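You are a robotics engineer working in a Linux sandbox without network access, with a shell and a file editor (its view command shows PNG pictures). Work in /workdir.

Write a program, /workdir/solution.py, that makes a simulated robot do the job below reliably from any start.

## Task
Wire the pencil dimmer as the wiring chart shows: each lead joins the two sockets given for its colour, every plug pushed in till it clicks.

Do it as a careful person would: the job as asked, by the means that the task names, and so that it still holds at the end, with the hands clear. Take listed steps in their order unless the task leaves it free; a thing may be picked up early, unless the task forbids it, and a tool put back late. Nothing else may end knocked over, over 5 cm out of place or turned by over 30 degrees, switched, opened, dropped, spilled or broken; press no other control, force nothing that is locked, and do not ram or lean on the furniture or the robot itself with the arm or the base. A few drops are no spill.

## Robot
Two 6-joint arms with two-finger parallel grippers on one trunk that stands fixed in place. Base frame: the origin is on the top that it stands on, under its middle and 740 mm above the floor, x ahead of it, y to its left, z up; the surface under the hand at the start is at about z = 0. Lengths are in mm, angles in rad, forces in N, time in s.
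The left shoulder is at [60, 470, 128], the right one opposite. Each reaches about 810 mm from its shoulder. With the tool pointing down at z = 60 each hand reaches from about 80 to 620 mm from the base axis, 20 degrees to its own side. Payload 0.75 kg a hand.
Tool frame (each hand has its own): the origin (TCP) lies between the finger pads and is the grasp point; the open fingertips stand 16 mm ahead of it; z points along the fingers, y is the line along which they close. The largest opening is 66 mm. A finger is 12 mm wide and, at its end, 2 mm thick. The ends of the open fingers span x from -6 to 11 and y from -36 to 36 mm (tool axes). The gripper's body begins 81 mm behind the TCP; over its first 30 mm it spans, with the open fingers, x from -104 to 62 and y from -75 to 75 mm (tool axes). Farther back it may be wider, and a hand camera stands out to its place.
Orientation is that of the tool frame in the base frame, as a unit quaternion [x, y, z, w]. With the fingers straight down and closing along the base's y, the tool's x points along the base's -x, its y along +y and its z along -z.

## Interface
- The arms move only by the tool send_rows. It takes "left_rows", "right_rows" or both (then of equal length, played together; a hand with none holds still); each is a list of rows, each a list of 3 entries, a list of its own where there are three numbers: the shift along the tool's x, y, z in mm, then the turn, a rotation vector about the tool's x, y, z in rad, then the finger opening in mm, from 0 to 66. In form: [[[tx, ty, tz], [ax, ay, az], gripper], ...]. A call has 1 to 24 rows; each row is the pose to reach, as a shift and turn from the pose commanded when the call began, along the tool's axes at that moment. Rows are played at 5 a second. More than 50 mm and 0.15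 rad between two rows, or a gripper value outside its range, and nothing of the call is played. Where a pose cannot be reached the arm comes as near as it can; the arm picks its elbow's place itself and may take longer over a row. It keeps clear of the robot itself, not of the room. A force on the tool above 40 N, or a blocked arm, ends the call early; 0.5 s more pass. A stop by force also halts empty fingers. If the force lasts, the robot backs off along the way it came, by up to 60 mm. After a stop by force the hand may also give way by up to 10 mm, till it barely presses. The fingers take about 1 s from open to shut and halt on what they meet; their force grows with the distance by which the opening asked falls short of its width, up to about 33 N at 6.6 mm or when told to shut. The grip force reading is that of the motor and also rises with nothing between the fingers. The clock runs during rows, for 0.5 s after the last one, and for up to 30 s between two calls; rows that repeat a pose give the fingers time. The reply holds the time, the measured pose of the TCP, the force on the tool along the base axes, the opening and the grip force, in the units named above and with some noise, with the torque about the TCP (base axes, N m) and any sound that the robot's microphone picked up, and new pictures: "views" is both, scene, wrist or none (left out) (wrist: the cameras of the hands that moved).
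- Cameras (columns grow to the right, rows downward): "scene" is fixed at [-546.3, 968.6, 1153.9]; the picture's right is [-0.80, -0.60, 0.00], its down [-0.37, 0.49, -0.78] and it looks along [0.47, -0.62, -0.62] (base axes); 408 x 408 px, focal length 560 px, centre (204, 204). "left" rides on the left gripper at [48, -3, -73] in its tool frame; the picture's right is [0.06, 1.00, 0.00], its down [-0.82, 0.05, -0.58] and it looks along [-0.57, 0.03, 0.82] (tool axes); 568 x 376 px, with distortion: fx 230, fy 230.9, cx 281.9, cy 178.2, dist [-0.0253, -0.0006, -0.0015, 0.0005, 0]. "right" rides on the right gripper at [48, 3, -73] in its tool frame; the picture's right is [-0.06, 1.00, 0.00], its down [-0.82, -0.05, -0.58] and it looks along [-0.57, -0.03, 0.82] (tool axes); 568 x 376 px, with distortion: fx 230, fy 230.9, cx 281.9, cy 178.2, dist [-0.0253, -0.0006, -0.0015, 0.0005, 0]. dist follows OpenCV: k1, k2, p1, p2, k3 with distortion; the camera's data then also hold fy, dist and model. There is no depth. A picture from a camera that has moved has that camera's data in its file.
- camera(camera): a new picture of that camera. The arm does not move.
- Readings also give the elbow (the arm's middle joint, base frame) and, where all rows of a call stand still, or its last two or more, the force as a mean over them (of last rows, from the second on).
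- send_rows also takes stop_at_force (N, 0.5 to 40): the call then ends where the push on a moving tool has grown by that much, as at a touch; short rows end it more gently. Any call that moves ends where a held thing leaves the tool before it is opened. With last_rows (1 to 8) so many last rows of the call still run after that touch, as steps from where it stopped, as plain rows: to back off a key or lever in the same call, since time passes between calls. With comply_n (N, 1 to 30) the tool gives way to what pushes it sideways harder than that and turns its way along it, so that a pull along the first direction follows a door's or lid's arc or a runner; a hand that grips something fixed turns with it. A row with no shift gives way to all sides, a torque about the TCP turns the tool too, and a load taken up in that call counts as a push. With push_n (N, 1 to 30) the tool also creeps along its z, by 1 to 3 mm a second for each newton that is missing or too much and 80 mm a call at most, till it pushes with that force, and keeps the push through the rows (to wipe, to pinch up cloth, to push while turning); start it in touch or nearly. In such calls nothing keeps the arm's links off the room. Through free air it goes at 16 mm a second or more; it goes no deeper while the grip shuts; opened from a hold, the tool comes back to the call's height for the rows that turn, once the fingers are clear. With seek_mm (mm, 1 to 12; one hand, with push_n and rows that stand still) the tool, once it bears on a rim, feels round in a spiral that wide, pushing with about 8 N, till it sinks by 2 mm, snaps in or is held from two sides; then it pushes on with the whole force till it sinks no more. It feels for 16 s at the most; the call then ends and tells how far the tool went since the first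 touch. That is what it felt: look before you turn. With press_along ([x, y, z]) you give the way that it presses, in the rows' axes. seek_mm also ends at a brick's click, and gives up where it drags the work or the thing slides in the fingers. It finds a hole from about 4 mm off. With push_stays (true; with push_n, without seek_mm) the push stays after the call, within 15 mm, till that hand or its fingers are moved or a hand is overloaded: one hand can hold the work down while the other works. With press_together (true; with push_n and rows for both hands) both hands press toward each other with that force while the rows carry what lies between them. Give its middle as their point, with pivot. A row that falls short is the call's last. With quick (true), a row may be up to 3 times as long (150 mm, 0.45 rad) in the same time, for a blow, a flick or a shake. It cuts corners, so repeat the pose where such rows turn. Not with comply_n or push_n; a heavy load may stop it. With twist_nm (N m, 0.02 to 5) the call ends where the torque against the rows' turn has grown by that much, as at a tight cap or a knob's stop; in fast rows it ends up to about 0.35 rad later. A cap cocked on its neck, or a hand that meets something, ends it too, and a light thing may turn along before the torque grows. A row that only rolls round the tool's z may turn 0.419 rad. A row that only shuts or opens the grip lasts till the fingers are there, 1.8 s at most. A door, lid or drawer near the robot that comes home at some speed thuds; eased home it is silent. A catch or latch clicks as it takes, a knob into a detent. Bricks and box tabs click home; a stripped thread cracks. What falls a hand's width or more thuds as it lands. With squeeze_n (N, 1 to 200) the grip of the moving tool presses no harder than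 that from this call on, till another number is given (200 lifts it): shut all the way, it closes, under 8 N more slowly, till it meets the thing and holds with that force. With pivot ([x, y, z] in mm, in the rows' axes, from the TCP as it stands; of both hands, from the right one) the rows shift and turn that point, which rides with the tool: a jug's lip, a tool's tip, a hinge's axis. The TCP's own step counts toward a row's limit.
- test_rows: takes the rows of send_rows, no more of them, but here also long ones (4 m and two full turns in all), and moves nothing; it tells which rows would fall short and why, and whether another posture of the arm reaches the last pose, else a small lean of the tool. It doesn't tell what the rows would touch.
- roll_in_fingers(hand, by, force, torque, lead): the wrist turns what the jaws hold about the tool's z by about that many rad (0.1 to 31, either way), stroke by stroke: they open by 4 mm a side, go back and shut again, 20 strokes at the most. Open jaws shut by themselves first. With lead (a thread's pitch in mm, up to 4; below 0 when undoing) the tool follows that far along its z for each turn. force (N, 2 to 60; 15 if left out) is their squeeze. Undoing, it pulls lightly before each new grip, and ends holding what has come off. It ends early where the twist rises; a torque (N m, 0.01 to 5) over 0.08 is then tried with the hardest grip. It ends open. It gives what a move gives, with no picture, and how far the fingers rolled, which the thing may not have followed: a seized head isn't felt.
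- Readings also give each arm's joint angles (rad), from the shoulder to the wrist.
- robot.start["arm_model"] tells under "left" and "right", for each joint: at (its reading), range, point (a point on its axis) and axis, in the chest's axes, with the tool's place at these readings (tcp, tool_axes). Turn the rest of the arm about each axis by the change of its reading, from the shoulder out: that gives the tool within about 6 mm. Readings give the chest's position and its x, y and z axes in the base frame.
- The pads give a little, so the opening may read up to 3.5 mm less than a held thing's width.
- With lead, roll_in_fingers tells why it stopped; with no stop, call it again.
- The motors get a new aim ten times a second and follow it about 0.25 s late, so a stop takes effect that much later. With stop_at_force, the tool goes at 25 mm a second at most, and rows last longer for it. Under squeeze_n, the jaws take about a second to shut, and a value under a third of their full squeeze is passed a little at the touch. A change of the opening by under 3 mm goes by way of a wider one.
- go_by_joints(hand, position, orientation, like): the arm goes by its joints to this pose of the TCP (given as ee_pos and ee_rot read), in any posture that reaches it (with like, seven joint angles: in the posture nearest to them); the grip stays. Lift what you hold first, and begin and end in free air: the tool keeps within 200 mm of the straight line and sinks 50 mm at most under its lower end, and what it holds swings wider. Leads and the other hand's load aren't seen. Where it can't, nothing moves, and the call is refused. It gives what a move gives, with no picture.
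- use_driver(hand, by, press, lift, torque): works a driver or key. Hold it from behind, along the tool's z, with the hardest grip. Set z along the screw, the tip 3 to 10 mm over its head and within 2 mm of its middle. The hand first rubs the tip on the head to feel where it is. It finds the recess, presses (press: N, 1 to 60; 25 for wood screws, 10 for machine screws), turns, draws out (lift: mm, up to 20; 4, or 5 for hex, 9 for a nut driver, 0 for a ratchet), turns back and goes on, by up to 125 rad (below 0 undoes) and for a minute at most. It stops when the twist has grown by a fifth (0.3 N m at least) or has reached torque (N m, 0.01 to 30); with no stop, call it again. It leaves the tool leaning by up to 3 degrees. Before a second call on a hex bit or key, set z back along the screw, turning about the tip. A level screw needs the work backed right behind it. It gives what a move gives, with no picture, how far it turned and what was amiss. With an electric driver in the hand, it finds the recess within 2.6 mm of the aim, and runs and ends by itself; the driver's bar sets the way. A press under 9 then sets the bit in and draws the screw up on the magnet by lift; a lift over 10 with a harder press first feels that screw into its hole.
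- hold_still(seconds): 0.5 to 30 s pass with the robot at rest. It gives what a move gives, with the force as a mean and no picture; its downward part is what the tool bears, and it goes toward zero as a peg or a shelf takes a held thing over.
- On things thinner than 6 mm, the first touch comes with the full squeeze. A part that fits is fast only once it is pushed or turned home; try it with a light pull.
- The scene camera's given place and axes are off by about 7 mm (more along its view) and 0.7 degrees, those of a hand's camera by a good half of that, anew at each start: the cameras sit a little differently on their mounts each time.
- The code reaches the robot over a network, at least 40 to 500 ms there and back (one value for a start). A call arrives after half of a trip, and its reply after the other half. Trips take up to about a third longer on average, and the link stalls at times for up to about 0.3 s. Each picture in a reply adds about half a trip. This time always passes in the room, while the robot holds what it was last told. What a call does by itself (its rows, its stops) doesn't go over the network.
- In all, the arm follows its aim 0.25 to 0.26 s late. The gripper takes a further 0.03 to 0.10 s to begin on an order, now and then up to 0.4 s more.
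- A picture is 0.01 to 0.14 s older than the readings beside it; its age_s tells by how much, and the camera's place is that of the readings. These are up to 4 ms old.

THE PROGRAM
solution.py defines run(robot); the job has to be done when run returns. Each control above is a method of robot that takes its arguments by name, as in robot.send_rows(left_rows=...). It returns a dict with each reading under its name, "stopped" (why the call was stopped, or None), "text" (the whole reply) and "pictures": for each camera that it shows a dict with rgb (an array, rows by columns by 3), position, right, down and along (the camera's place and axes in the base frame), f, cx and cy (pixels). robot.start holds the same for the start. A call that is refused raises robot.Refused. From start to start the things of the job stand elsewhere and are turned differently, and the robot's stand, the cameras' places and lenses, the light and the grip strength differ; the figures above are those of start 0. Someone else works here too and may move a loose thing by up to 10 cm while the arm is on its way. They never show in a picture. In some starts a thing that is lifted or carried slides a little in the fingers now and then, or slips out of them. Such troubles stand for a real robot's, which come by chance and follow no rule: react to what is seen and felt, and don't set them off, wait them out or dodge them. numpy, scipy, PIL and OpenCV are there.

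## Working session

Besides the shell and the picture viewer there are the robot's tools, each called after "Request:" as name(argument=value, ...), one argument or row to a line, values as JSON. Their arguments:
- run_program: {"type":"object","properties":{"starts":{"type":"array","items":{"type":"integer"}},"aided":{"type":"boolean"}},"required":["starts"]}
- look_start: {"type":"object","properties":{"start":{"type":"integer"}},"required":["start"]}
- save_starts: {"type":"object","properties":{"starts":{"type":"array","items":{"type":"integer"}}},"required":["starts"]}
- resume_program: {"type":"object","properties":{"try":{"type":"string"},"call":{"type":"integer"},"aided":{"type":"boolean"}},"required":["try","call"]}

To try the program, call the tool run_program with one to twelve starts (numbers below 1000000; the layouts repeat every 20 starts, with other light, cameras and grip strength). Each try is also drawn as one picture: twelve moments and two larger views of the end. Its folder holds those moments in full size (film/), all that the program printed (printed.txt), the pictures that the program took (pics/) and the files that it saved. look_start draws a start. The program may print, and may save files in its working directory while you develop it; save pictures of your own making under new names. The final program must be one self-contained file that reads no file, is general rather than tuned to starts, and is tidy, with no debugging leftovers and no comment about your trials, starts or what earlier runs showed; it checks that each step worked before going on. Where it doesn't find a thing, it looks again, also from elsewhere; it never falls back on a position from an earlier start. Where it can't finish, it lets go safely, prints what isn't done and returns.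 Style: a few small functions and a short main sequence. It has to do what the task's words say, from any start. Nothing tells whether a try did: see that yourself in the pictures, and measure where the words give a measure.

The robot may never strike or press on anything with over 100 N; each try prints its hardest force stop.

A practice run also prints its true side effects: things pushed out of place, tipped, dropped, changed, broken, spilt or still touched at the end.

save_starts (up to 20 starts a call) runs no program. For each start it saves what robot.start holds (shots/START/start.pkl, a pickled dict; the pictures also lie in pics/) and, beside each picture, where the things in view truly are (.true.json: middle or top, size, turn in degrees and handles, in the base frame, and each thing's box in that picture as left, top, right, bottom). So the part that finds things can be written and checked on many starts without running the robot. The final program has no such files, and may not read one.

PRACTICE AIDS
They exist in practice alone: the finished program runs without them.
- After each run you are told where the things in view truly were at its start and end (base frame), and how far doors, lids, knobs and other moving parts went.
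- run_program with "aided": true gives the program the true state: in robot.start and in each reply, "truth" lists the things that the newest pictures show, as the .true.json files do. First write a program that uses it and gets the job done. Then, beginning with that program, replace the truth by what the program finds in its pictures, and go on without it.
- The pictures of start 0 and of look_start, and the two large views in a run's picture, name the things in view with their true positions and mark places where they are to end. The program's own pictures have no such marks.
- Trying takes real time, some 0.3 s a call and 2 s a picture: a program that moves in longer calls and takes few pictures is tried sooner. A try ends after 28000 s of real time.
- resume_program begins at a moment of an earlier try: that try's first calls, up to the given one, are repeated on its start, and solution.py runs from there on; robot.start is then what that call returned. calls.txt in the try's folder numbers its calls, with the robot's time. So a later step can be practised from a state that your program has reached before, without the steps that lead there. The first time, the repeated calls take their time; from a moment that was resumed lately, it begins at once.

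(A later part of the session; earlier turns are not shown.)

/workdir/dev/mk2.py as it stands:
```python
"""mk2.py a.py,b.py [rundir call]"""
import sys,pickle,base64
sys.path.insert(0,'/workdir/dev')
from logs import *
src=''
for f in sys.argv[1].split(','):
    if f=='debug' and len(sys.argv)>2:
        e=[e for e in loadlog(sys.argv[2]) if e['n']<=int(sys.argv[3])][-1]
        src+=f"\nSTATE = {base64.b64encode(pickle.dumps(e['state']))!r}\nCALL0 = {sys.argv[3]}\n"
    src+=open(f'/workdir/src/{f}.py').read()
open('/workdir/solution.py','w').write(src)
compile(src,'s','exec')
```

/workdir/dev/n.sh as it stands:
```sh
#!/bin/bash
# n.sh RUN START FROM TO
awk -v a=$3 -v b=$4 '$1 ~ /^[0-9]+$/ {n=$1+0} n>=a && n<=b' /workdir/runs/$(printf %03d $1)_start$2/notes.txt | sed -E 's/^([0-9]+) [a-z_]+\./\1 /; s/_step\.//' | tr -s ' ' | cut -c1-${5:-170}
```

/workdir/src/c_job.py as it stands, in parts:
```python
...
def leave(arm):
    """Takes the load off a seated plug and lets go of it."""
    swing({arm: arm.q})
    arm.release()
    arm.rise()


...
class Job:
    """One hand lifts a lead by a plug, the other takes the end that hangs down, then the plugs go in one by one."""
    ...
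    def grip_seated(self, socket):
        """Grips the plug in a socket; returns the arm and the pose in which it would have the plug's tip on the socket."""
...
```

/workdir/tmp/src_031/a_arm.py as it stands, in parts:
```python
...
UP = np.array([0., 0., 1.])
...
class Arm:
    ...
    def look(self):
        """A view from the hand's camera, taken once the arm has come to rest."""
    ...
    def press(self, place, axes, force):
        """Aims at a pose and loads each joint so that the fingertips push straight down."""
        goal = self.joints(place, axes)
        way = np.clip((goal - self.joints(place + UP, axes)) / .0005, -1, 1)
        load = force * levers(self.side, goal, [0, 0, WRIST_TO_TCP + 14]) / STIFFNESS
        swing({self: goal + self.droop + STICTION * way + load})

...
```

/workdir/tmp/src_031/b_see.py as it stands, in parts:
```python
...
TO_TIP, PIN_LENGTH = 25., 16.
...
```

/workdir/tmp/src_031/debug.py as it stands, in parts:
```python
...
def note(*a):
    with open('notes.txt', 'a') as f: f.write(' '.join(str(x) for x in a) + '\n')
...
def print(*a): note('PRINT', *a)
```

```bash
cd /workdir && grep -nE 'press_again|grip_seated|secure' runs/032_start411/notes.txt | grep -v 'look_around' | tr -s ' ' | cut -c1-190 | tail -90
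```

```text
1069:919 secure.press_again.press R 1227.8 [-26. -29.1 12.6] lag [ 7 11 16 14 -7 1] F [ 5 7 12] w 11.0
1070:920 secure.press_again.press R 1228.6 [-26.4 -29.9 11.7] lag [ 6 19 15 25 -9 -10] F [ 9 9 14] w 11.0
1071:921 secure.press_again.press R 1229.5 [-26.9 -29.8 9.8] lag [ 5 20 20 29 -10 -13] F [10 9 16] w 11.0
1072:922 secure.press_again.leave R 1230.3 [-27. -29.7 9.6] lag [ 1 0 -2 4 3 -2] F [ 1 -1 5] w 11.0
1077:926 press_again.grip_seated.park L 1236.2 [-68. 442.4 164.8] lag [ 8 -21 3 -3 -2 9] F [ 3 -3 0] w 65.6
1078:927 press_again.grip_seated.go R 1240.0 [ 16.3 -173.2 126.1] lag [ -6 -20 0 17 -5 -12] F [12 1 1] w 28.0
1079:928 secure.press_again.grip_seated LOOK R moved [ 1.8 -0.4 -0.8]
1080:929 press_again.grip_seated.go R 1241.7 [ 15.8 -174.4 54.6] lag [ 1 10 -6 7 -1 -1] F [ 0 -3 7] w 28.0
1081:930 secure.press_again.grip_seated LOOK R moved [ 1.3 0.3 -2.4]
1082:931 press_again.grip_seated.nudge R 1243.1 [ 20.5 -164.8 26.6] lag [ 3 7 -1 11 -3 -8] F [ 0 -2 7] w 28.0
1083:932 press_again.grip_seated.nudge R 1244.0 [ 30.7 -153.4 18.4] lag [ 1 -1 -7 13 -3 -11] F [-9 -4 4] w 28.0
1084:933 press_again.grip_seated.nudge R 1244.8 [ 32.8 -149. 12.3] lag [ 2 -2 -4 9 -1 -2] F [-6 -4 3] w 28.0
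1085:934 press_again.grip_seated.nudge R 1245.6 [ 32.6 -147.7 10.7] lag [ 1 -1 -7 8 3 -4] F [-8 -3 5] w 28.0
1086:935 grip_seated.shut_on.grip R 1246.9 [ 32.6 -147.6 10.7] lag [ 1 -2 -5 15 4 -9] F [-9 -1 3] w 11.2
1087:936 secure.press_again.press R 1247.7 [ 32.7 -147.8 10.2] lag [ -2 8 8 -20 0 12] F [ 4 5 11] w 11.2
1088:937 secure.press_again.press R 1248.6 [ 32. -148.3 9.5] lag [ 0 15 13 -17 -4 6] F [7 5 9] w 11.0
1089:938 secure.press_again.press R 1249.5 [ 32.2 -148.4 8.9] lag [ 1 18 19 -21 -10 10] F [ 5 4 15] w 11.2
1090:939 secure.press_again.leave R 1250.3 [ 32.3 -148.5 8.8] lag [ 0 0 0 -2 0 1] F [-4 2 5] w 11.2
1094:943 secure.clear_hands.park L 1254.9 [-68.3 442.9 165.2] lag [ 7 -17 1 -2 -1 8] F [ 2 -2 0] w 65.6
1095:944 secure.clear_hands.park R 1257.4 [ -76. -155.9 164.7] lag [ 12 1 -10 -9 5 12] F [-6 -7 -7] w 65.9
1123:971 press_again.grip_seated.park R 1287.8 [ -74.7 -155. 165.3] lag [ 9 -10 2 -4 -3 9] F [1 3 5] w 65.9
1124:972 press_again.grip_seated.go L 1290.5 [ 9.1 45.9 120.1] lag [ -7 -11 -14 10 -3 -4] F [-5 21 -4] w 27.5
1125:973 secure.press_again.grip_seated LOOK L moved [ 1. -1.5 -0.1]
1126:974 press_again.grip_seated.go L 1292.2 [ 6.3 44.7 49.9] lag [ -2 2 -13 9 2 0] F [ 1 -5 5] w 27.5
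1127:975 secure.press_again.grip_seated LOOK L moved [ 0.3 -0.1 -2.5]
1128:976 press_again.grip_seated.nudge L 1293.6 [20. 40.2 27.3] lag [ 6 6 -10 15 -7 -16] F [-9 19 7] w 27.4
1129:977 press_again.grip_seated.nudge L 1294.5 [24.2 30.6 25.5] lag [ 17 15 -6 11 -14 -16] F [-15 27 12] w 26.2
1130:978 press_again.grip_seated.nudge L 1295.3 [27.5 25.5 23.6] lag [ 24 19 2 8 -20 -21] F [-19 30 16] w 25.8
1131:979 press_again.grip_seated.nudge L 1296.1 [28.2 23.6 21.7] lag [28 25 11 3 -7 -8] F [-11 2 21] w 25.9
1132:980 grip_seated.shut_on.grip L 1297.2 [33.7 26.6 21.2] lag [ 18 25 10 6 -6 -16] F [-10 4 19] w 11.5
1133:981 secure.press_again.press L 1298.0 [33.6 26.6 20.3] lag [ 19 51 17 -17 2 0] F [-4 -9 28] w 11.5
1134:982 secure.press_again.press L 1298.8 [33.6 26.8 19.8] lag [ 19 67 23 -21 6 0] F [-5 -2 30] w 11.5
1135:983 secure.press_again.press L 1299.9 [33.5 27.2 19. ] lag [ 20 78 28 -28 6 10] F [-3 -3 32] w 11.5
1136:984 secure.press_again.leave L 1301.0 [31.5 28.3 19. ] lag [ 5 1 -1 0 -13 13] F [-6 20 8] w 11.5
1142:989 press_again.grip_seated.park L 1308.7 [-65.8 441.7 161.6] lag [ 7 -27 -4 -7 13 7] F [ 8 -8 4] w 65.9
1143:990 press_again.grip_seated.go R 1310.8 [-59.9 -33.7 134.2] lag [ 3 2 5 -16 -5 6] F [0 0 7] w 28.0
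1144:991 secure.press_again.grip_seated LOOK R moved [ 0.5 0.2 -0.6]
1145:992 press_again.grip_seated.go R 1312.5 [-61.9 -33.4 56.8] lag [ -7 8 4 -19 -14 5] F [0 0 6] w 28.0
1146:993 secure.press_again.grip_seated LOOK R moved [ 0.4 0.2 -2.6]
1147:994 press_again.grip_seated.nudge R 1313.9 [-50.7 -33.6 27. ] lag [-11 2 -2 -6 -6 -8] F [-1 1 5] w 28.0
1148:995 press_again.grip_seated.nudge R 1314.7 [-36.7 -30.1 18.4] lag [-10 -5 -10 -8 -12 -6] F [-4 -9 4] w 28.0
1149:996 press_again.grip_seated.nudge R 1315.6 [-30.6 -30.3 12.6] lag [-8 -3 0 -2 -5 -9] F [-2 2 6] w 28.0
1150:997 press_again.grip_seated.nudge R 1316.4 [-28.3 -30.1 12.1] lag [ -4 -1 -16 1 0 -11] F [-5 -8 4] w 28.0
1151:998 grip_seated.shut_on.grip R 1317.7 [-27.2 -30.2 12.3] lag [-2 -4 -9 -6 -5 -5] F [ -4 -12 4] w 11.0
1152:999 secure.press_again.press R 1318.5 [-27.4 -30.7 10.8] lag [ 2 8 8 19 -6 -12] F [ 4 6 12] w 11.0 heard: snap
1153:1000 secure.press_again.press R 1319.4 [-27.5 -30.8 10.1] lag [ 2 14 12 26 -8 -14] F [ 2 -1 16] w 11.0
1154:1001 secure.press_again.press R 1320.2 [-27.5 -30.9 10. ] lag [ 2 21 16 29 -10 -15] F [ 5 5 20] w 11.0
1155:1002 secure.press_again.leave R 1321.0 [-27.5 -30.9 10. ] lag [ 0 0 -1 1 1 1] F [-4 0 10] w 11.0
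1160:1006 press_again.grip_seated.park L 1326.9 [-67.7 444.7 160.2] lag [ -1 -17 -16 0 14 5] F [ 3 -4 1] w 65.9
1161:1007 press_again.grip_seated.go R 1330.7 [ 17.2 -173.6 125.8] lag [ -6 -23 3 22 -4 -15] F [13 0 1] w 28.0
1162:1008 secure.press_again.grip_seated LOOK R moved [ 2.8 -1. 0.3]
1163:1009 press_again.grip_seated.go R 1332.4 [ 17.3 -173.1 55. ] lag [-2 3 2 9 -4 -2] F [ 0 -3 6] w 28.0
1164:1010 secure.press_again.grip_seated LOOK R moved [ 1.1 0.3 -2.4]
1165:1011 press_again.grip_seated.nudge R 1333.9 [ 23.3 -166.6 27.3] lag [ 6 1 -2 8 -4 2] F [ 2 -2 6] w 28.0
1166:1012 press_again.grip_seated.nudge R 1334.7 [ 31.9 -154.6 19.4] lag [ 8 -6 -11 4 -11 6] F [-9 -3 3] w 28.0
1167:1013 press_again.grip_seated.nudge R 1335.6 [ 33.6 -149.7 15.6] lag [ 10 3 -14 9 -10 -1] F [-9 -5 4] w 28.0
1168:1014 press_again.grip_seated.nudge R 1336.4 [ 34.8 -147.6 13.2] lag [ 10 -2 -12 -1 -12 13] F [-7 -5 4] w 28.0
1169:1015 grip_seated.shut_on.grip R 1337.7 [ 34.4 -147. 12.4] lag [ 4 -1 -11 6 -4 2] F [-9 -4 3] w 10.9
1170:1016 secure.press_again.press R 1338.6 [ 33.6 -147.6 11.8] lag [ 3 11 9 -17 -6 10] F [13 7 6] w 11.0
1171:1017 secure.press_again.press R 1339.4 [ 33.5 -147.9 11.6] lag [ 5 18 16 -13 -10 7] F [11 6 14] w 11.0
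1172:1018 secure.press_again.press R 1340.3 [ 33.3 -148. 11.3] lag [ 5 24 18 -26 -13 15] F [ 8 7 15] w 11.0
1173:1019 secure.press_again.leave R 1341.1 [ 33.5 -148.1 11.1] lag [ 1 -1 1 2 -1 1] F [-1 6 4] w 11.0
1177:1023 secure.clear_hands.park L 1345.7 [-68.1 445.3 160.9] lag [ -1 -13 -17 -1 12 5] F [ 2 -2 0] w 65.9
1178:1024 secure.clear_hands.park R 1348.1 [ -76.6 -155.6 163.3] lag [ 13 -1 -12 -14 5 12] F [-3 -6 -6] w 65.9
1206:1051 press_again.grip_seated.park R 1378.2 [ -77.6 -153.8 161.9] lag [ -3 -12 -7 -3 -2 -7] F [5 6 5] w 65.9
1207:1052 press_again.grip_seated.go L 1380.9 [ 7.3 47.9 120.1] lag [ -5 -1 -30 9 0 1] F [-6 21 -4] w 28.0
1208:1053 secure.press_again.grip_seated LOOK L moved [ 0.9 -1.3 -0.6]
1209:1054 press_again.grip_seated.go L 1382.5 [ 7.5 44.4 45.7] lag [-2 -9 -7 2 -2 5] F [ 2 -6 5] w 28.0
1210:1055 secure.press_again.grip_seated LOOK L moved [ 0.3 0.2 -1.5]
1211:1056 press_again.grip_seated.nudge L 1384.0 [20.2 37.4 27.3] lag [14 12 -8 2 -2 3] F [-11 20 11] w 27.7
1212:1057 press_again.grip_seated.nudge L 1384.8 [23.2 29.2 24.7] lag [ 26 22 -6 -7 -11 2] F [-18 29 15] w 26.6
1213:1062 press_again.grip_seated.nudge L 1385.9 [20.6 26.4 27.3] lag [0 0 0 0 0 0] F [-2 -4 6] w 24.5 stopped in row 1 (left hand): the force on the tool passed its limit at 40 N (the readi
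1217:1068 secure.recover.park L 1397.9 [-64. 444.1 164.1] lag [ -6 -22 1 -5 9 -14] F [ 8 -8 4] w 65.9
1220:1073 secure.recover.park R 1402.9 [ -76.8 -153. 167. ] lag [ -5 -13 10 -1 -15 -3] F [2 4 6] w 65.9
1222:1074 press_again.grip_seated.park L 1404.6 [-65.4 446.8 162.2] lag [-16 -20 -6 4 5 -15] F [ 5 -6 2] w 65.9
1223:1075 press_again.grip_seated.go R 1407.0 [ 16.6 -172.4 133.2] lag [-10 0 3 16 1 -15] F [-2 0 6] w 28.0
1224:1076 secure.press_again.grip_seated LOOK R moved [ 1.8 -0.4 -0.8]
1225:1077 press_again.grip_seated.go R 1408.7 [ 16.1 -175.4 55.7] lag [ 6 12 -3 17 -7 -10] F [ 1 -3 6] w 28.0
1226:1078 secure.press_again.grip_seated LOOK R moved [ 1.3 0.4 -1.7]
1227:1079 press_again.grip_seated.nudge R 1410.1 [ 22.2 -164.4 29.2] lag [ 8 8 1 17 -9 -9] F [ 1 -2 7] w 28.0
1228:1080 press_again.grip_seated.nudge R 1411.0 [ 31. -153.9 19.9] lag [ 4 6 -10 18 -3 -12] F [-10 -3 4] w 28.0
1229:1081 press_again.grip_seated.nudge R 1411.8 [ 33.3 -148. 13.3] lag [ 1 3 -10 13 0 -12] F [-9 -4 4] w 28.0
1230:1082 press_again.grip_seated.nudge R 1412.7 [ 33.8 -147.3 11.8] lag [-1 1 -2 2 9 -1] F [1 0 6] w 28.0
1231:1083 grip_seated.shut_on.grip R 1413.9 [ 33.9 -147.7 11.4] lag [ 1 -1 -5 -11 7 10] F [0 0 4] w 11.0
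1232:1084 secure.press_again.press R 1414.7 [ 33.8 -147.8 11.3] lag [ 2 11 9 -23 -2 14] F [13 4 8] w 11.0
1233:1085 secure.press_again.press R 1415.6 [ 33.7 -148.4 11.3] lag [ 4 19 15 -24 -6 14] F [ 8 6 16] w 11.0
1234:1086 secure.press_again.press R 1416.4 [ 33.5 -148.6 11. ] lag [ 5 25 17 -34 -10 22] F [11 3 18] w 11.0
1235:1087 secure.press_again.leave R 1417.2 [ 33.4 -148.8 10.8] lag [ 1 0 -2 -7 -1 7] F [4 6 5] w 11.0
1239:1091 secure.clear_hands.park L 1422.3 [-66.3 447.5 162.4] lag [-17 -17 -7 6 2 -16] F [ 2 -2 -1] w 65.9
1240:1092 secure.clear_hands.park R 1424.7 [ -77. -155.4 162.9] lag [ 6 3 -17 -7 12 4] F [-6 -6 -8] w 65.9
```

```bash
cd /workdir && ls runs/032_start411 runs/032_start411/film | head -50; bash dev/n.sh 32 411 485 512 170
```

```text
runs/032_start411:
calls.txt
film
film.png
finds.pkl
log.pkl
notes.txt
pics
printed.txt
solution.py

runs/032_start411/film:
00_0s.png
01_53s.png
02_101s.png
03_155s.png
04_217s.png
05_348s.png
06_481s.png
07_692s.png
08_813s.png
09_1001s.png
10_1168s.png
11_1425s.png
485 pick_up.nudge R 668.2 [ -20. -246.1 -11.1] lag [ 5 0 7 16 -5 -6] F [ 1 -3 6] w 27.8
486 pick_up.nudge R 669.3 [ -20.6 -244.1 -17.5] lag [ 2 0 4 10 -3 -1] F [ 1 -1 6] w 27.8
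487 pick_up.nudge R 670.2 [ -20.9 -244.2 -20.2] lag [-1 0 -1 12 -7 -7] F [-6 2 5] w 27.8
488 shut_on.grip R 671.5 [ -19.3 -244.7 -19.9] lag [ 3 0 -2 3 -4 7] F [-2 1 7] w 10.9
STEP blue [1, 2, 3, 4, 7, 8, 9, 10] [None, (48, array([ 3.5, -0. , 1.3]))]
489 hang.park L 672.3 [-69.7 443.2 164.2] lag [ -2 -20 2 6 -2 -2] F [ 2 -2 0] w 65.9
490 go_near.go R 673.8 [ -21.6 -247.4 131.2] lag [ 13 -19 -16 1 1 5] F [ 2 -2 -7] w 10.9
491 go_near.go R 676.8 [ -21.5 -245.9 220.3] lag [ -4 -22 -14 10 5 -9] F [ 4 2 -6] w 10.9
492 go_near.go R 679.8 [ -19. -249.4 311.9] lag [ -1 -15 -11 10 2 -6] F [ 0 3 -7] w 10.9
493 go_near.go R 682.5 [-106.9 140.2 319.5] lag [ 12 -4 -17 -15 -1 11] F [ -2 -12 -8] w 10.9
494 go_near.go L 684.9 [-164.8 244.1 170.5] lag [ -2 5 -14 13 -8 -5] F [ 0 7 -1] w 65.9
495 sight.look_at LOOK L moved [-0.1 -0. -0.6]
496 go_near.go L 688.0 [-81.5 267.7 175.2] lag [ 8 -2 2 -14 9 6] F [ 1 -1 5] w 65.9
497 sight.look_at LOOK L moved [ 0.9 0.5 -1.3]
 FIND [495, 497] blue 1.07 [-74.7 144.1 85.1] [ -2 -2 -100] err [ 2.4 -0.1 0.9] ang [1.1 1.4]
498 go_near.go L 692.2 [-127.3 197.4 133.8] lag [-2 -3 3 11 -5 -4] F [ 0 -2 6] w 65.9
499 sight.look_at LOOK L moved [ 0.6 0.3 -0.9]
 FIND [497, 499] blue 1.28 [-74.9 146.6 85.9] [ -2 1 -100] err [ 1.4 -0.1 0.1] ang [-1.2 0.4]
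500 go_near.go L 696.4 [-72.9 224.4 167.2] lag [ 4 -31 7 -20 2 14] F [ 9 -11 1] w 65.9
501 take_wire.look_at LOOK L moved [ 1.2 0.7 -0.7]
502 go_near.go L 700.0 [-123.9 206.4 169.1] lag [ -4 -29 8 25 -9 -21] F [ 1 -14 2] w 65.9
503 take_wire.look_at LOOK L moved [-0.2 0.1 -0.5]
504 take_wire.go L 702.1 [-94.9 166.3 161. ] lag [ -1 -1 8 22 3 -18] F [ 1 -2 6] w 44.0
505 take_wire.nudge L 703.0 [-81.4 152.6 151.9] lag [ 2 -2 -12 15 -2 -10] F [-5 11 0] w 44.0
506 take_wire.nudge L 703.8 [-75.5 143.6 148. ] lag [ 5 -2 -12 24 -2 -17] F [-6 12 -1] w 44.0
507 take_wire.nudge L 704.6 [-73.4 140.1 147.1] lag [ 5 -4 -14 13 0 -9] F [-3 12 1] w 44.0
508 take_wire.grip L 706.1 [-72.4 139.5 148.7] lag [ 1 -4 -12 -2 2 2] F [-4 10 1] w 1.0
STEP blue [1, 2, 3, 4, 7, 8, 9, 10] ['by its wire', (48, array([ 3.5, -0. , 1.3]))]
509 move_both.go R 707.5 [-107.7 17.5 230. ] lag [ 10 -36 12 -21 0 21] F [ 1 12 6] w 10.9
510 insert.move_both R 710.0 [ 32.4 -149.5 115. ] lag [ -4 4 5 -10 -14 10] F [-1 1 5] w 10.9
510 insert.move_both L 710.0 [ 23.5 -17.6 137.7] lag [ -2 -12 -4 -7 -11 3] F [-12 23 -6] w 1.0
511 measure_grip.go R 710.9 [ 32.6 -151.2 104.9] lag [ 2 7 2 -24 -11 26] F [-2 0 6] w 10.9
512 enter.measure_grip LOOK R moved [ 0.5 -0.3 -0.9]
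```

```bash
cd /workdir && grep -E 'STEP|SETBACK|FAULT' runs/032_start317/notes.txt | sed -E 's/\[[0-9, ]+\] //' | tail -50 | cut -c1-140
```

```text
STEP yellow [None, (48, array([ 3.2, -0. ,  1.9]))]
STEP yellow [(52, array([ 8.1,  0. , -1.5])), (48, array([ 3.2, -0. ,  1.9]))]
FAULT weak 7
SETBACK the plug does not click
STEP yellow [(50, array([-15.6,  -0. , -15.1])), (48, array([ 3.2, -0. ,  1.9]))]
STEP yellow [None, (48, array([ 3.2, -0. ,  1.9]))]
STEP yellow [(52, array([ 4.6,  0. , -1.8])), (48, array([ 3.2, -0. ,  1.9]))]
STEP yellow [None, (48, array([ 3.2, -0. ,  1.9]))]
FAULT weak 9
SETBACK injected
STEP blue [None, None]
STEP blue [None, (48, array([3.3, 0. , 1.7]))]
STEP blue ['by its wire', (48, array([3.3, 0. , 1.7]))]
FAULT weak 5
STEP blue ['by its wire', None]
STEP blue ['by its wire', (52, array([ 5.7, -0. , -1.8]))]
STEP blue [None, (52, array([ 5.7, -0. , -1.8]))]
STEP red [None, None]
STEP red [(48, array([ 3.6, -0. ,  0.8])), None]
STEP red [(48, array([ 3.6, -0. ,  0.8])), 'by its wire']
STEP red [None, 'by its wire']
STEP red [(52, array([ 6.2, -0. , -2.4])), 'by its wire']
STEP red [(52, array([ 6.2, -0. , -2.4])), None]
FAULT weak 6
SETBACK the plug does not click
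STEP red [(51, array([-12.8,  -0. , -15.9])), None]
STEP red [None, None]
STEP red [(47, array([-14.1,  -0. , -12.8])), None]
SETBACK no plug hangs there
STEP red [(47, array([-14.1,  -0. , -12.8])), None]
SETBACK no plug hangs there
STEP red [(47, array([-14.1,  -0. , -12.8])), None]
SETBACK no plug hangs there
STEP red [(47, array([-14.1,  -0. , -12.8])), None]
SETBACK there is no room to grip the plug
STEP red [(47, array([-14.1,  -0. , -12.8])), None]
SETBACK there is no room to grip the plug
STEP red [(47, array([-14.1,  -0. , -12.8])), None]
SETBACK no plug hangs there
STEP red [None, None]
STEP red [(54, array([ 3.7, -0. ,  0. ])), None]
SETBACK no plug hangs there
STEP red [(54, array([ 3.7, -0. ,  0. ])), None]
SETBACK no plug hangs there
STEP red [(54, array([ 3.7, -0. ,  0. ])), None]
SETBACK no plug hangs there
STEP red [(54, array([ 3.7, -0. ,  0. ])), None]
SETBACK there is no room to grip the plug
STEP red [(54, array([ 3.7, -0. ,  0. ])), None]
SETBACK there is no room to grip the plug
```

```bash
cd /workdir && bash dev/n.sh 32 317 826 880 150
```

```text
826 touch.press L 1102.2 [-24.8 149.7 19.1] lag [ 1 7 7 -6 -5 -1] F [0 1 9] w 11.0
FAULT weak 6
827 push_home.regrip L 1103.1 [-24.9 149.6 19. ] lag [ 0 1 -1 -1 2 2] F [0 3 6] w 11.0
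828 regrip.grip L 1104.6 [-24.9 149.5 18.9] lag [ 0 0 0 -1 1 4] F [0 1 0] w 17.9
829 regrip.nudge L 1105.5 [-28.6 150.8 16.6] lag [ -3 -23 -7 -3 9 3] F [ 4 -9 -1] w 17.9
830 regrip.grip L 1106.6 [-29.7 150.4 16.8] lag [ 0 -24 -6 -3 6 4] F [ 3 -7 -1] w 11.0
831 pull_out.press L 1107.5 [-29.5 150. 17. ] lag [ 10 -20 -17 7 3 5] F [-5 9 0] w 11.0
832 pull_out.press L 1108.4 [-28.8 149.4 18.2] lag [ 8 -31 -15 18 1 -7] F [-5 10 0] w 11.0
833 pull_out.press L 1109.3 [-28.3 149.4 19.2] lag [ 8 -40 -15 24 -2 -8] F [-4 8 -7] w 11.0
834 pull_out.press L 1110.3 [-27.5 148.9 21.9] lag [ 7 -47 -14 29 -6 -16] F [-6 5 -8] w 11.0
835 pull_out.go L 1111.2 [-27.5 153.4 29.9] lag [ 3 -45 -12 -2 5 7] F [ 1 0 -7] w 11.0
836 shut_on.grip L 1112.0 [-27.6 153.5 30.2] lag [ 3 -43 -13 -1 6 9] F [ 1 -2 -9] w 11.0
SETBACK the plug does not click
PRINT red lead: the plug does not click
837 go_near.go L 1113.3 [-28.5 153.9 115.9] lag [ 0 -43 -14 2 5 5] F [ 2 -2 -7] w 11.0
840 recover LOOK L moved [-0.9 0.7 -1.7]
841 release.grip R 1117.0 [-43. 19. 137.9] lag [ -2 -19 -3 7 -11 -6] F [ 2 4 -1] w 27.7
842 go_near.go R 1118.0 [-63.6 -17.3 167.4] lag [ 0 -26 -3 6 9 -6] F [ 6 11 2] w 27.7
845 recover.park R 1122.8 [ -81.2 -202. 160.6] lag [ -4 -9 -17 1 12 2] F [-2 -1 -7] w 65.7
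STEP red [0, 1, 2, 3, 4, 5, 7, 8, 9, 10, 11] [(51, array([-12.8, -0. , -15.9])), None]
846 go_near.go L 1123.7 [-29.2 155.8 122.2] lag [ -1 -29 -15 0 4 1] F [ 1 3 -7] w 11.0
847 go_near.go L 1127.0 [ -2. 248.4 105.9] lag [ 9 -32 3 -23 -11 24] F [ 7 -11 -2] w 11.0
848 go_near.go L 1128.3 [ 54.2 186.3 51.3] lag [ -2 2 -15 42 -13 -47] F [-8 7 2] w 11.0
849 release.grip L 1129.8 [ 54.9 185.9 50. ] lag [ -3 -3 -11 40 -15 -47] F [-2 1 -1] w 27.7
850 go_near.go L 1130.9 [ 27. 217.1 75.6] lag [ 4 -39 4 0 4 3] F [ 8 -10 -4] w 27.7
STEP red [0, 1, 2, 3, 4, 5, 7, 8, 9, 10, 11] [None, None]
851 go_near.go L 1132.0 [ 25.7 219.5 118.3] lag [ -2 -32 -19 0 7 1] F [ 2 -1 -8] w 27.7
852 grip_seated.park R 1132.9 [ -80.8 -202.9 162.9] lag [ 0 -5 -13 0 6 3] F [ 0 1 -3] w 65.7
853 grip_seated.go L 1134.9 [ 7.4 167.8 128.1] lag [ -6 3 -18 5 10 -5] F [-3 12 -2] w 27.7
854 unplug.grip_seated LOOK L moved [-0.5 -0.4 -0.7]
855 grip_seated.go L 1136.7 [ 9.1 165.1 54.9] lag [-1 1 3 16 -8 -7] F [ 0 -1 5] w 27.7
856 unplug.grip_seated LOOK L moved [-0.9 -0.3 -1.7]
857 grip_seated.nudge L 1138.2 [ 18. 156.6 31.3] lag [ 2 3 -10 33 -1 -29] F [-6 10 3] w 27.7
858 grip_seated.nudge L 1139.3 [ 28. 151. 19.7] lag [ 2 1 -11 14 0 -6] F [-4 9 4] w 27.7
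859 grip_seated.nudge L 1140.2 [ 32.8 148.4 13.8] lag [ 5 0 -15 -8 -3 15] F [-6 9 5] w 27.7
860 grip_seated.nudge L 1141.1 [ 34.5 148.2 12.6] lag [ 3 1 -15 -4 -1 8] F [-7 10 4] w 27.7
861 shut_on.grip L 1142.4 [ 35.1 148.4 12.5] lag [ 3 -1 -11 10 -3 -7] F [-7 11 4] w 11.0
862 go_near.go R 1144.5 [ -3.3 -65.6 124.2] lag [ 2 3 -17 4 -8 -5] F [-7 -8 -3] w 0.0
863 unplug.hold_panel LOOK R moved [-12.5 -13.8 -0.9]
864 hold_panel.nudge R 1146.6 [ -0.8 -63.3 46.9] lag [ 0 1 -1 5 -6 -3] F [2 1 5] w 0.0
865 hold_panel.nudge R 1147.4 [ -0.4 -62.5 9.6] lag [ -6 -1 4 9 -9 -16] F [1 2 6] w 0.0
866 hold_panel.nudge R 1148.3 [ 0.6 -62. 1.5] lag [ -5 -1 7 9 -10 -16] F [2 4 6] w 0.0
867 hold_panel.press R 1149.2 [ 0.8 -61.9 1.5] lag [-5 30 24 3 -2 -8] F [ 5 4 31] w 0.0
868 pull_out.press L 1150.1 [ 34.9 148.5 12.3] lag [ -2 -36 -2 -6 5 7] F [ 8 -12 -9] w 11.0
869 pull_out.press L 1151.0 [ 34.8 148.5 12.3] lag [ -2 -47 -11 -4 7 10] F [ 7 -8 -13] w 11.0
870 pull_out.press L 1151.8 [ 34.9 148.6 12.9] lag [ 0 -57 -14 7 2 6] F [ 2 -4 -11] w 11.0
871 pull_out.press L 1152.7 [ 34.7 148.5 13.1] lag [ 0 -65 -21 10 4 -1] F [ 2 -2 -18] w 11.0
872 pull_out.press L 1153.6 [ 34.8 148.4 15.1] lag [ 1 -71 -23 28 -1 -15] F [ 0 1 -18] w 11.0
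873 pull_out.press L 1154.5 [ 40. 141.5 42.1] lag [ -1 -42 -14 11 1 -6] F [ 1 -3 -6] w 11.0 heard: pop
874 pull_out.go L 1155.4 [ 33.3 150.8 31.5] lag [ -1 -41 -3 -2 2 0] F [ 4 -6 -8] w 11.0
875 shut_on.grip L 1156.3 [ 32.4 151. 31. ] lag [ 0 -40 -3 13 2 -11] F [ 4 -6 -7] w 11.0
STEP red [1, 2, 3, 4, 5, 7, 8, 9, 10, 11] [(47, array([-14.1, -0. , -12.8])), None]
876 go_near.go R 1157.8 [ -1. -64.4 118.9] lag [ 0 -31 -23 3 9 -1] F [ 1 0 -7] w 0.0
877 hang.park R 1159.8 [ -88.4 -215.3 162.3] lag [ -1 -23 2 -2 3 9] F [8 8 3] w 65.7
878 go_near.go L 1161.2 [ 30. 150.5 114.9] lag [ 4 -41 -11 2 1 1] F [ 0 -2 -9] w 11.0
879 go_near.go L 1163.7 [ 32.7 146.4 299.3] lag [ 6 -24 -21 -11 9 1] F [-3 0 -8] w 11.0
880 go_near.go L 1165.2 [-109.2 74.6 323.2] lag [ -8 -1 -12 17 0 -14] F [ -4 15 -11] w 11.0
```

View /workdir/runs/032_start317/film.png

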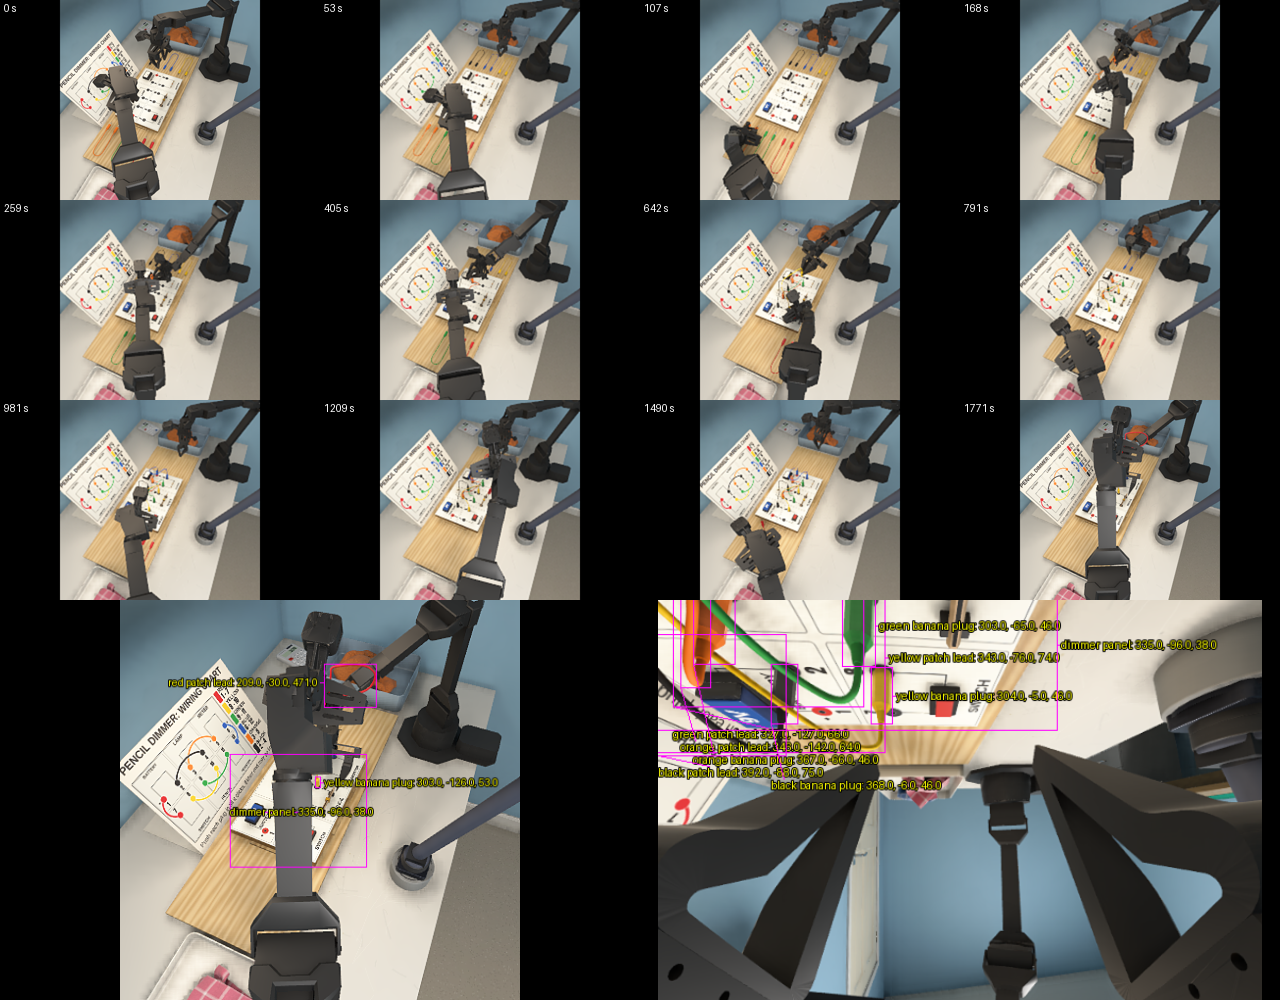

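```bash
cd /workdir && sed -n 1,40p dev/logs.py | head -50; python3 dev/logs.py 32:411 2 1.0 930 975 1055 1078
```

```text
import sys,pickle,cv2,numpy as np,glob,types
def rundir(run):
    a,_,b=str(run).partition(':')
    return glob.glob(f'/workdir/runs/{int(a):03d}_start{b or "*"}')[0]
def loadlog(run):
    out=[]
    with open(rundir(run)+'/log.pkl','rb') as f:
        while True:
            try: out.append(pickle.load(f))
            except EOFError: return out
def module(files):
    m=types.ModuleType('m'); exec(compile(''.join(open(f'/workdir/src/{f}.py').read() for f in files.split(',')),'m','exec'),m.__dict__); return m
def arm_of(e,m,side=None):
    a=m.Arm.__new__(m.Arm); a.__dict__.update(pickle.loads(pickle.dumps(e['state'][side or e['side']]))); return a
def pic_of(e):
    p=dict(e['r']['pictures'][e['side']]); p['rgb']=cv2.imdecode(p['rgb'],1); return p
def view_of(e,m):
    a=arm_of(e,m); v=a.view(pic_of(e),a.model); v.n=e['n']; v.free=a.past_fingers(v); return v
def grid(ims,cols,out='/workdir/tmp/v.png'):
    h=max(i.shape[0] for i in ims);w=max(i.shape[1] for i in ims)
    ims=[cv2.copyMakeBorder(i,0,h-i.shape[0],0,w-i.shape[1],0) for i in ims]
    while len(ims)%cols: ims.append(np.zeros_like(ims[0]))
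    cv2.imwrite(out,np.vstack([np.hstack(ims[i:i+cols]) for i in range(0,len(ims),cols)])[...,::-1])
if __name__=='__main__':
    L=loadlog(sys.argv[1]); cols=int(sys.argv[2]); sc=float(sys.argv[3]); tags=sys.argv[4:]
    ims=[]
    for e in L:
        def hit(t):
            if '-' in t: a,b=map(int,t.split('-')); return a<=e['n']<=b
            return t==str(e['n']) or (not t.isdigit() and t in e['tag'])
        if 'side' in e and (not tags or any(map(hit,tags))):
            im=cv2.resize(pic_of(e)['rgb'][::-1,::-1].copy(),None,fx=sc,fy=sc,interpolation=cv2.INTER_AREA)
            cv2.putText(im,f"{e['n']} {e['tag'][-24:]} {e['side'][0]}",(5,15),0,0.45,(0,255,255),1); ims.append(im)
    grid(ims,cols); print(len(ims))
4
```

View /workdir/tmp/v.png

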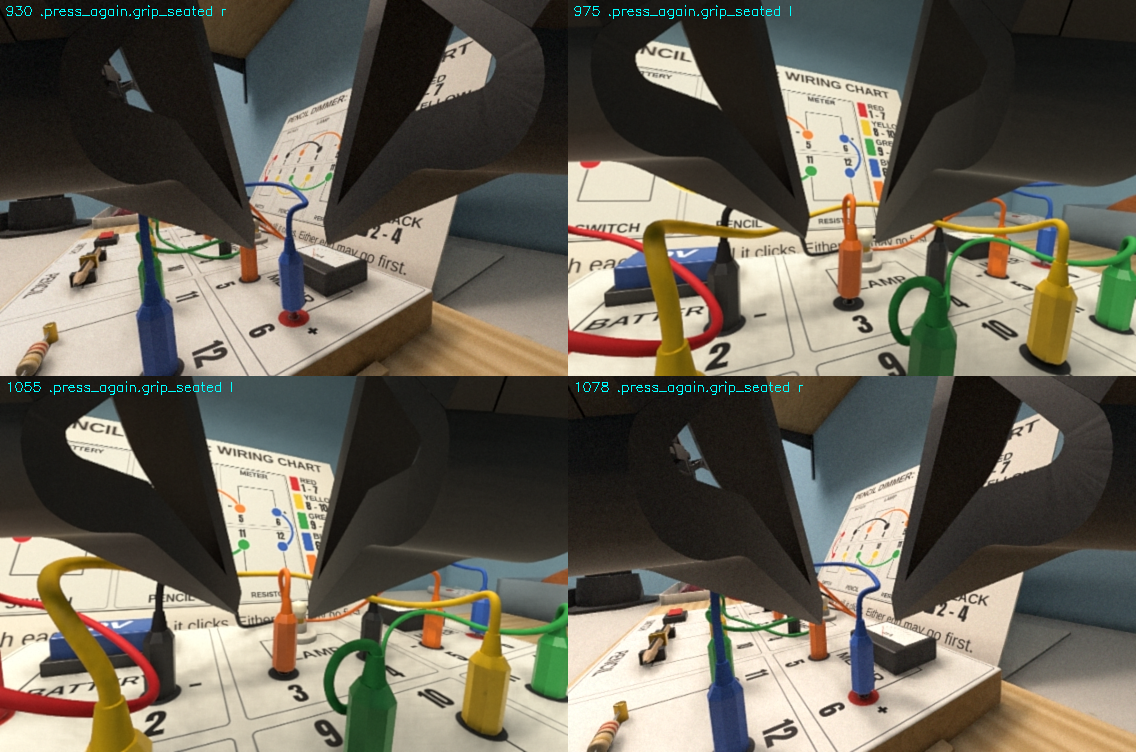

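```bash
cd /workdir && cat tmp/ph3.py; ls runs | grep -E '^0(2[5-9]|3)' | tr '\n' ' '; ls runs/031_start404
```

```text
import sys; sys.path.insert(0,'/workdir/dev')
from logs import *
m=module('a_arm,b_see,c_job'); A=[]
for d in sorted([d for a in sys.argv[1:] for d in glob.glob('/workdir/runs/'+a+'_*')]):
    run=d.split('/')[-1].replace('_start',':'); L=loadlog(run); cur=None
    for p,e in zip(L,L[1:]):
        if 'push_home' not in e['tag']: cur=None; continue
        if cur is None:
            side=next(s for s in('left','right') if np.any(p['state'][s]['aim']!=e['state'][s]['aim'])); cur=[]; A.append((run,e['n'],side,cur)); todo=[p,e]
        else: todo=[e]
        for x in todo:
            P,R=arm_of(x,m,side).hand(); s=np.linalg.norm(m.SOCKETS-P,axis=1).argmin()
            cur.append((x['tag'].split('.')[-1],np.array([np.cross(R[:,1],m.UP),R[:,1],m.UP])@(P-m.SOCKETS[s]),'snap' in x['r']['text']))
slow=[a for a in A if not any(c[2] for c in a[3][:4])]
print(len(A),len(slow),'forth at entry/after round 1: quick',np.mean([[a[3][0][1][0],a[3][min(3,len(a[3])-1)][1][0]] for a in A if not any(a is b for b in slow)],0).round(1))
for run,n,side,cur in slow: print(run,n,side[0],' '.join(('%.1f/%.1f/%.1f'%tuple(v) if t in('press','nudge') else t[0])+'!'*s for t,v,s in cur[:11]))
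025_start203 025_start204 025_start205 025_start206 025_start208 025_start209 025_start210 025_start211 025_start212 025_start214 025_start215 025_start218 026_start300 026_start301 026_start302 026_start307 026_start313 026_start316 026_start317 026_start319 026_start338 026_start343 026_start354 026_start366 027_start317 028_start307 028_start317 028_start343 028_start366 029_start307 030_start205 030_start211 030_start214 030_start307 030_start317 030_start366 031_start400 031_start402 031_start404 031_start405 031_start408 031_start409 031_start410 031_start411 031_start412 031_start415 031_start417 031_start419 032_start317 032_start404 032_start411 calls.txt
film
film.png
pics
printed.txt
solution.py
```

```bash
cd /workdir && timeout 500 python3 tmp/ph3.py 025 030 032 | cut -c1-220; cat runs/031_start404/printed.txt | cut -c1-200
```

```text
260 25 forth at entry/after round 1: quick [3.6 3.5]
025:209 502 l -0.3/0.5/17.9 -0.7/0.2/16.4 -1.2/0.1/15.6 -1.1/-0.1/14.6 -1.4/0.2/13.8 p g g -2.9/0.3/11.8! -4.1/0.5/10.4 -4.3/0.5/10.3
025:211 402 r 3.3/-0.1/20.8 3.9/0.3/14.9 4.1/0.2/14.5 4.0/-0.1/13.7 3.6/-0.3/11.6!
025:212 437 r 6.6/1.9/23.8 7.2/1.5/16.3 6.9/1.7/15.5 6.8/1.8/14.8 6.5/1.9/14.3 p! g g 6.1/2.0/14.2 5.4/2.0/13.3 5.5/2.1/12.3
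025:218 136 r 3.8/-0.4/17.9 4.8/-0.5/15.9 4.6/-0.6/15.5 3.9/-0.6/14.7 3.5/-0.7/14.1 p g g 2.4/-0.7/11.6!
025:218 554 l 4.7/-1.0/21.8 4.7/-0.7/18.2 4.9/-0.5/17.7 4.6/-0.9/16.5 3.8/-1.1/15.1 p g g 4.2/-0.8/14.5!
030:211 404 r 3.3/0.1/20.2 3.7/0.1/16.2 3.7/0.5/15.1 3.7/0.4/14.6 p g g 3.8/0.3/10.3! 3.8/0.3/10.2 p g
030:366 125 r 4.4/-0.7/18.9 4.3/-0.8/16.6 4.1/-1.0/15.7 3.5/-1.2/14.1 p! g g 2.8/-1.0/12.5 2.3/-1.4/12.0 p g
032:317 98 l 2.7/0.6/17.8 r g 4.8/-0.8/17.6 g g g g
032:317 194 r 3.6/-0.7/18.4 2.9/-0.3/16.6 2.9/-0.6/16.1 2.9/-0.6/15.3 r g 2.9/-2.1/12.5 g 3.6/-0.6/12.1 1.9/-0.8/9.3 r!
032:317 315 r 0.8/-1.0/25.0 0.1/-0.9/19.1 -0.0/-0.8/18.6 -0.6/-0.8/17.4 r g 4.4/-1.8/15.7 g 5.6/-0.5/13.0! 5.4/-0.5/12.9 r
032:317 466 l 4.8/0.2/19.7 r g 4.1/0.1/19.0 g
032:317 545 r 2.0/-0.7/25.6 2.0/-0.6/23.2 1.9/-0.6/21.9
032:317 652 r -0.5/-0.8/20.3 r g 4.6/-0.4/20.3 g g g g
032:317 827 l 7.2/-0.1/19.1 r g 3.4/0.9/16.6 g
032:404 98 l 2.1/0.3/17.9 r g 4.6/1.3/16.7 g g g g
032:404 262 l 8.0/-0.1/21.7 10.6/-0.0/19.2 10.6/0.3/18.7 10.2/0.2/18.3 r! g g 7.7/0.4/11.6 7.5/0.5/10.9
032:404 375 r 2.7/-1.3/22.4 3.2/-1.4/16.0 2.7/-1.4/15.0 2.6/-1.4/13.4 r! g g 1.3/-1.3/11.0 0.8/-1.5/10.5
032:404 433 l 5.2/0.5/22.0 5.1/0.4/20.0 5.1/0.4/19.3 r g 3.9/0.9/15.5 g
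032:404 601 r 1.2/-0.9/20.0 r g 4.9/0.2/19.3 g g g g
032:404 746 l 4.6/0.8/19.3 r g 3.5/1.9/17.1 g
032:411 97 l 1.8/-0.7/17.5 r g 2.7/0.2/16.2 g g g g
032:411 359 l 4.4/-0.3/24.8 4.3/-0.3/24.3 4.2/-0.6/24.2 r g 3.9/-0.5/23.7 g
032:411 436 r -0.3/-0.1/16.7 -0.3/-0.1/14.9
032:411 526 r 0.1/-0.2/18.8 0.4/-0.0/18.2 r g 4.4/1.8/17.8 g g g g
032:411 674 l 6.3/-1.2/18.2 r g 5.4/-1.0/17.2 g
blue lead: the plug does not click
blue lead: stopped in row 3 (left hand): the force on the tool passed its limit at 40 N (the readings are from after the stop); the commanded pose is now the measured one
Not wired: nothing
```

```bash
cd /workdir && cat > tmp/fz.py <<'E'
import re,glob,sys,numpy as np
pre=[];allmax=[]
for d in sorted(glob.glob('runs/025_*')+glob.glob('runs/030_*')+glob.glob('runs/032_*')):
    cur=None; out=[]
    for l in open(d+'/notes.txt'):
        if 'push_home' in l and '.press' in l:
            m=re.search(r'F \[\s*(-?\d+)\s+(-?\d+)\s+(-?\d+)\]',l); f=int(m.group(3))
            if cur is None: cur=[]
            if cur!='done':
                if 'snap' in l: out.append((len(cur),max(cur+[0]),f)); cur='done'
                else: cur.append(f)
        elif 'push_home' in l or 'regrip' in l:
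            if 'snap' in l and cur not in (None,'done'): out.append((len(cur),max(cur+[0]),-1)); cur='done'
        else: cur=None
    print(d[5:],' '.join('%d:%d/%d'%o for o in out))
E
python3 tmp/fz.py
```

```text
025_start203 0:0/13 1:12/12 0:0/11 1:12/12 1:12/15 0:0/11 1:14/11 0:0/13 0:0/14 0:0/12 1:9/8 0:0/16
025_start204 0:0/12 1:12/11 0:0/11 1:11/9 1:14/16 0:0/11 0:0/12 0:0/12 0:0/12 0:0/12 1:9/9 1:12/12
025_start205 1:11/13 0:0/12 0:0/10 0:0/10 0:0/15 0:0/11 0:0/12 0:0/14 0:0/17 0:0/12 0:0/9 1:10/11
025_start206 1:14/14 1:13/11 0:0/11 1:11/10 1:13/15 1:13/13 1:12/14 1:13/15 1:14/13 2:16/14 1:13/13 0:0/11
025_start208 1:11/13 1:11/11 0:0/11 1:12/15 1:14/16 0:0/13 0:0/11 1:13/14 1:12/17 0:0/11 2:14/13 1:10/10
025_start209 1:13/14 1:11/14 0:0/9 0:0/11 1:13/16 2:14/12 1:12/12 0:0/12 0:0/12 1:13/14 4:16/10 1:9/11
025_start210 1:14/16 2:11/11 0:0/9 1:12/8 1:13/16 1:13/11 0:0/10 1:13/14 1:15/12 0:0/11 0:0/10 1:11/10
025_start211 0:0/10 1:14/10 0:0/10 1:10/12 0:0/12 0:0/13 1:14/14 1:18/16 3:22/22 1:13/11 1:11/10 1:11/13
025_start212 1:12/16 0:0/12 1:10/13 0:0/11 1:12/15 1:16/13 1:11/17 0:0/12 0:0/14 4:23/-1 0:0/10 0:0/9
025_start214 1:12/14 1:14/10 1:13/11 0:0/12 1:14/15 1:16/13 0:0/11 0:0/13 0:0/14 0:0/12 0:0/11 2:13/14
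025_start215 0:0/11 2:16/11 1:10/12 0:0/11 1:12/16 1:12/13 0:0/11 1:18/14 0:0/14 0:0/13 0:0/9 0:0/11
025_start218 1:15/15 4:15/8 0:0/10 0:0/12 0:0/12 1:17/11 1:12/14 0:0/18 1:14/18 1:14/13 1:13/13 4:16/15
030_start205 2:15/17 0:0/11 1:11/13 1:15/16 0:0/12 1:11/9 0:0/12 0:0/12 1:13/9 0:0/12 0:0/10 0:0/12
030_start211 2:16/20 0:0/13 1:13/14 2:15/16 1:11/16 1:18/14 1:13/14 3:24/17 0:0/13 0:0/16 1:12/14 0:0/11
030_start214 0:0/11 1:15/14 0:0/9 0:0/13 0:0/11 0:0/13 0:0/12 0:0/13 0:0/10 1:16/16 0:0/12 1:14/15
030_start307 1:14/14 0:0/11 1:12/11 0:0/11 0:0/14 1:13/14 1:11/15 0:0/11 2:11/14 1:14/11 1:13/13 0:0/12
030_start317 1:12/17 0:0/12 1:12/14 1:10/13 0:0/12 0:0/12 0:0/13 1:13/15 1:10/8 1:13/10 0:0/16 0:0/16
030_start366 1:12/14 3:16/-1 1:13/17 1:11/10 1:13/14 1:14/10 0:0/10 0:0/13 0:0/11 1:14/14 1:13/15 1:10/9
032_start317 0:0/12 5:23/-1 0:0/10 3:14/11 0:0/12 2:17/11 0:0/12 0:0/13 0:0/13
032_start404 1:14/15 2:16/11 3:19/-1 1:11/10 1:13/17 3:16/-1 1:12/16 1:13/13 0:0/11 0:0/12 1:16/16
032_start411 0:0/14 1:15/14 1:12/7 1:11/11 1:14/11 0:0/13 0:0/16 1:14/10 1:14/16 1:10/8
```

```bash
cd /workdir && cp -r src tmp/src_032 && sed -n 920,930p runs/032_start411/calls.txt | cut -c1-120 && cat > src/x6.py <<'E'

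def run(robot):
    job = Job(robot)
    job.clicked = {s: True for s in job.seated}
    arm, place, axes = job.grip_seated(5)
    arm.heard.clear()
    forth = np.cross(axes[:, 1], UP)
    for force, f, a in ((8, 0, 0), (13, 0, 0), (13, 3, 0), (13, -3, 0), (13, 0, 3), (13, 0, -3), (13, 6, 0), (13, -6, 0), (13, 0, 0), (17, 0, 0), (21, 0, 0), (25, 0, 0)):
        note('PUSH', force, f, a)
        arm.press(place - PIN_LENGTH * UP + f * forth + a * axes[:, 1], axes, force)
        v = arm.look(); note([(t['centre'], t['tilt']) for t in v.truth if t['name'] == 'blue banana plug'])
        if arm.heard: break
    leave(arm)
E
python3 dev/mk2.py a_arm,b_see,c_job,x6,debug 32:411 925
```

```text
920 1228.6 s send_rows
921 1229.5 s send_rows
922 1230.3 s send_rows
923 1232.2 s send_rows
924 1233.2 s send_rows
925 1234.5 s send_rows
926 1236.2 s send_rows
927 1240.0 s send_rows
928 1240.5 s camera
929 1241.7 s send_rows
930 1242.2 s camera
```

Request:
resume_program(
  try="032_start411",
  call=925,
  aided=true,
)

```text
start 411: the program ran to its end; ended at 1270 s after 38 calls; force stops 0; side effects: none; picture: runs/033_start411/film.png
truly, at the start (base frame, mm): red patch lead middle [237.0, 190.0, 15.0]; red banana plug middle [216.0, 97.0, 18.0], turned 178.0 degrees; red banana plug middle [258.0, 97.0, 18.0], turned 178.0 degrees; yellow patch lead middle [237.0, -479.0, 15.0]; yellow banana plug middle [216.0, -386.0, 18.0], turned 178.0 degrees; yellow banana plug middle [258.0, -386.0, 18.0], turned 178.0 degrees; green patch lead middle [335.0, 190.0, 15.0]; green banana plug middle [314.0, 97.0, 18.0], turned 178.0 degrees; green banana plug middle [356.0, 97.0, 18.0], turned 178.0 degrees; blue patch lead middle [335.0, -480.0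, 15.0]; blue banana plug middle [314.0, -386.0, 18.0], turned 178.0 degrees; blue banana plug middle [356.0, -386.0, 18.0], turned 178.0 degrees; orange patch lead middle [433.0, 190.0, 15.0]; orange banana plug middle [412.0, 97.0, 18.0], turned 178.0 degrees; orange banana plug middle [454.0, 97.0, 18.0], turned 178.0 degrees; black patch lead middle [433.0, -479.0, 15.0]
truly, at the end (base frame, mm): red patch lead middle [337.0, -16.0, 79.0]; red banana plug middle [367.0, 4.0, 46.0], turned 176.0 degrees; red banana plug middle [303.0, 5.0, 46.0], turned -9.0 degrees; yellow patch lead middle [346.0, -115.0, 84.0]; yellow banana plug middle [303.0, -55.0, 46.0], turned 138.0 degrees; yellow banana plug middle [302.0, -175.0, 48.0], turned 5.0 degrees; green patch lead middle [334.0, -180.0, 57.0]; green banana plug middle [302.0, -115.0, 46.0], turned 177.0 degrees; green banana plug middle [302.0, -235.0, 46.0], turned -15.0 degrees; blue patch lead middle [346.0, -264.0, 103.0]; blue banana plug middle [365.0, -296.0, 49.0], turned 15.0 degrees; blue banana plug middle [301.0, -295.0, 46.0], turned -129.0 degrees; orange patch lead middle [402.0, -171.0, 66.0]; orange banana plug middle [366.0, -115.0, 51.0], turned 142.0 degrees; orange banana plug middle [366.0, -236.0, 46.0], turned -16.0 degrees; black patch lead middle [402.0, -125.0, 66.0]
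```

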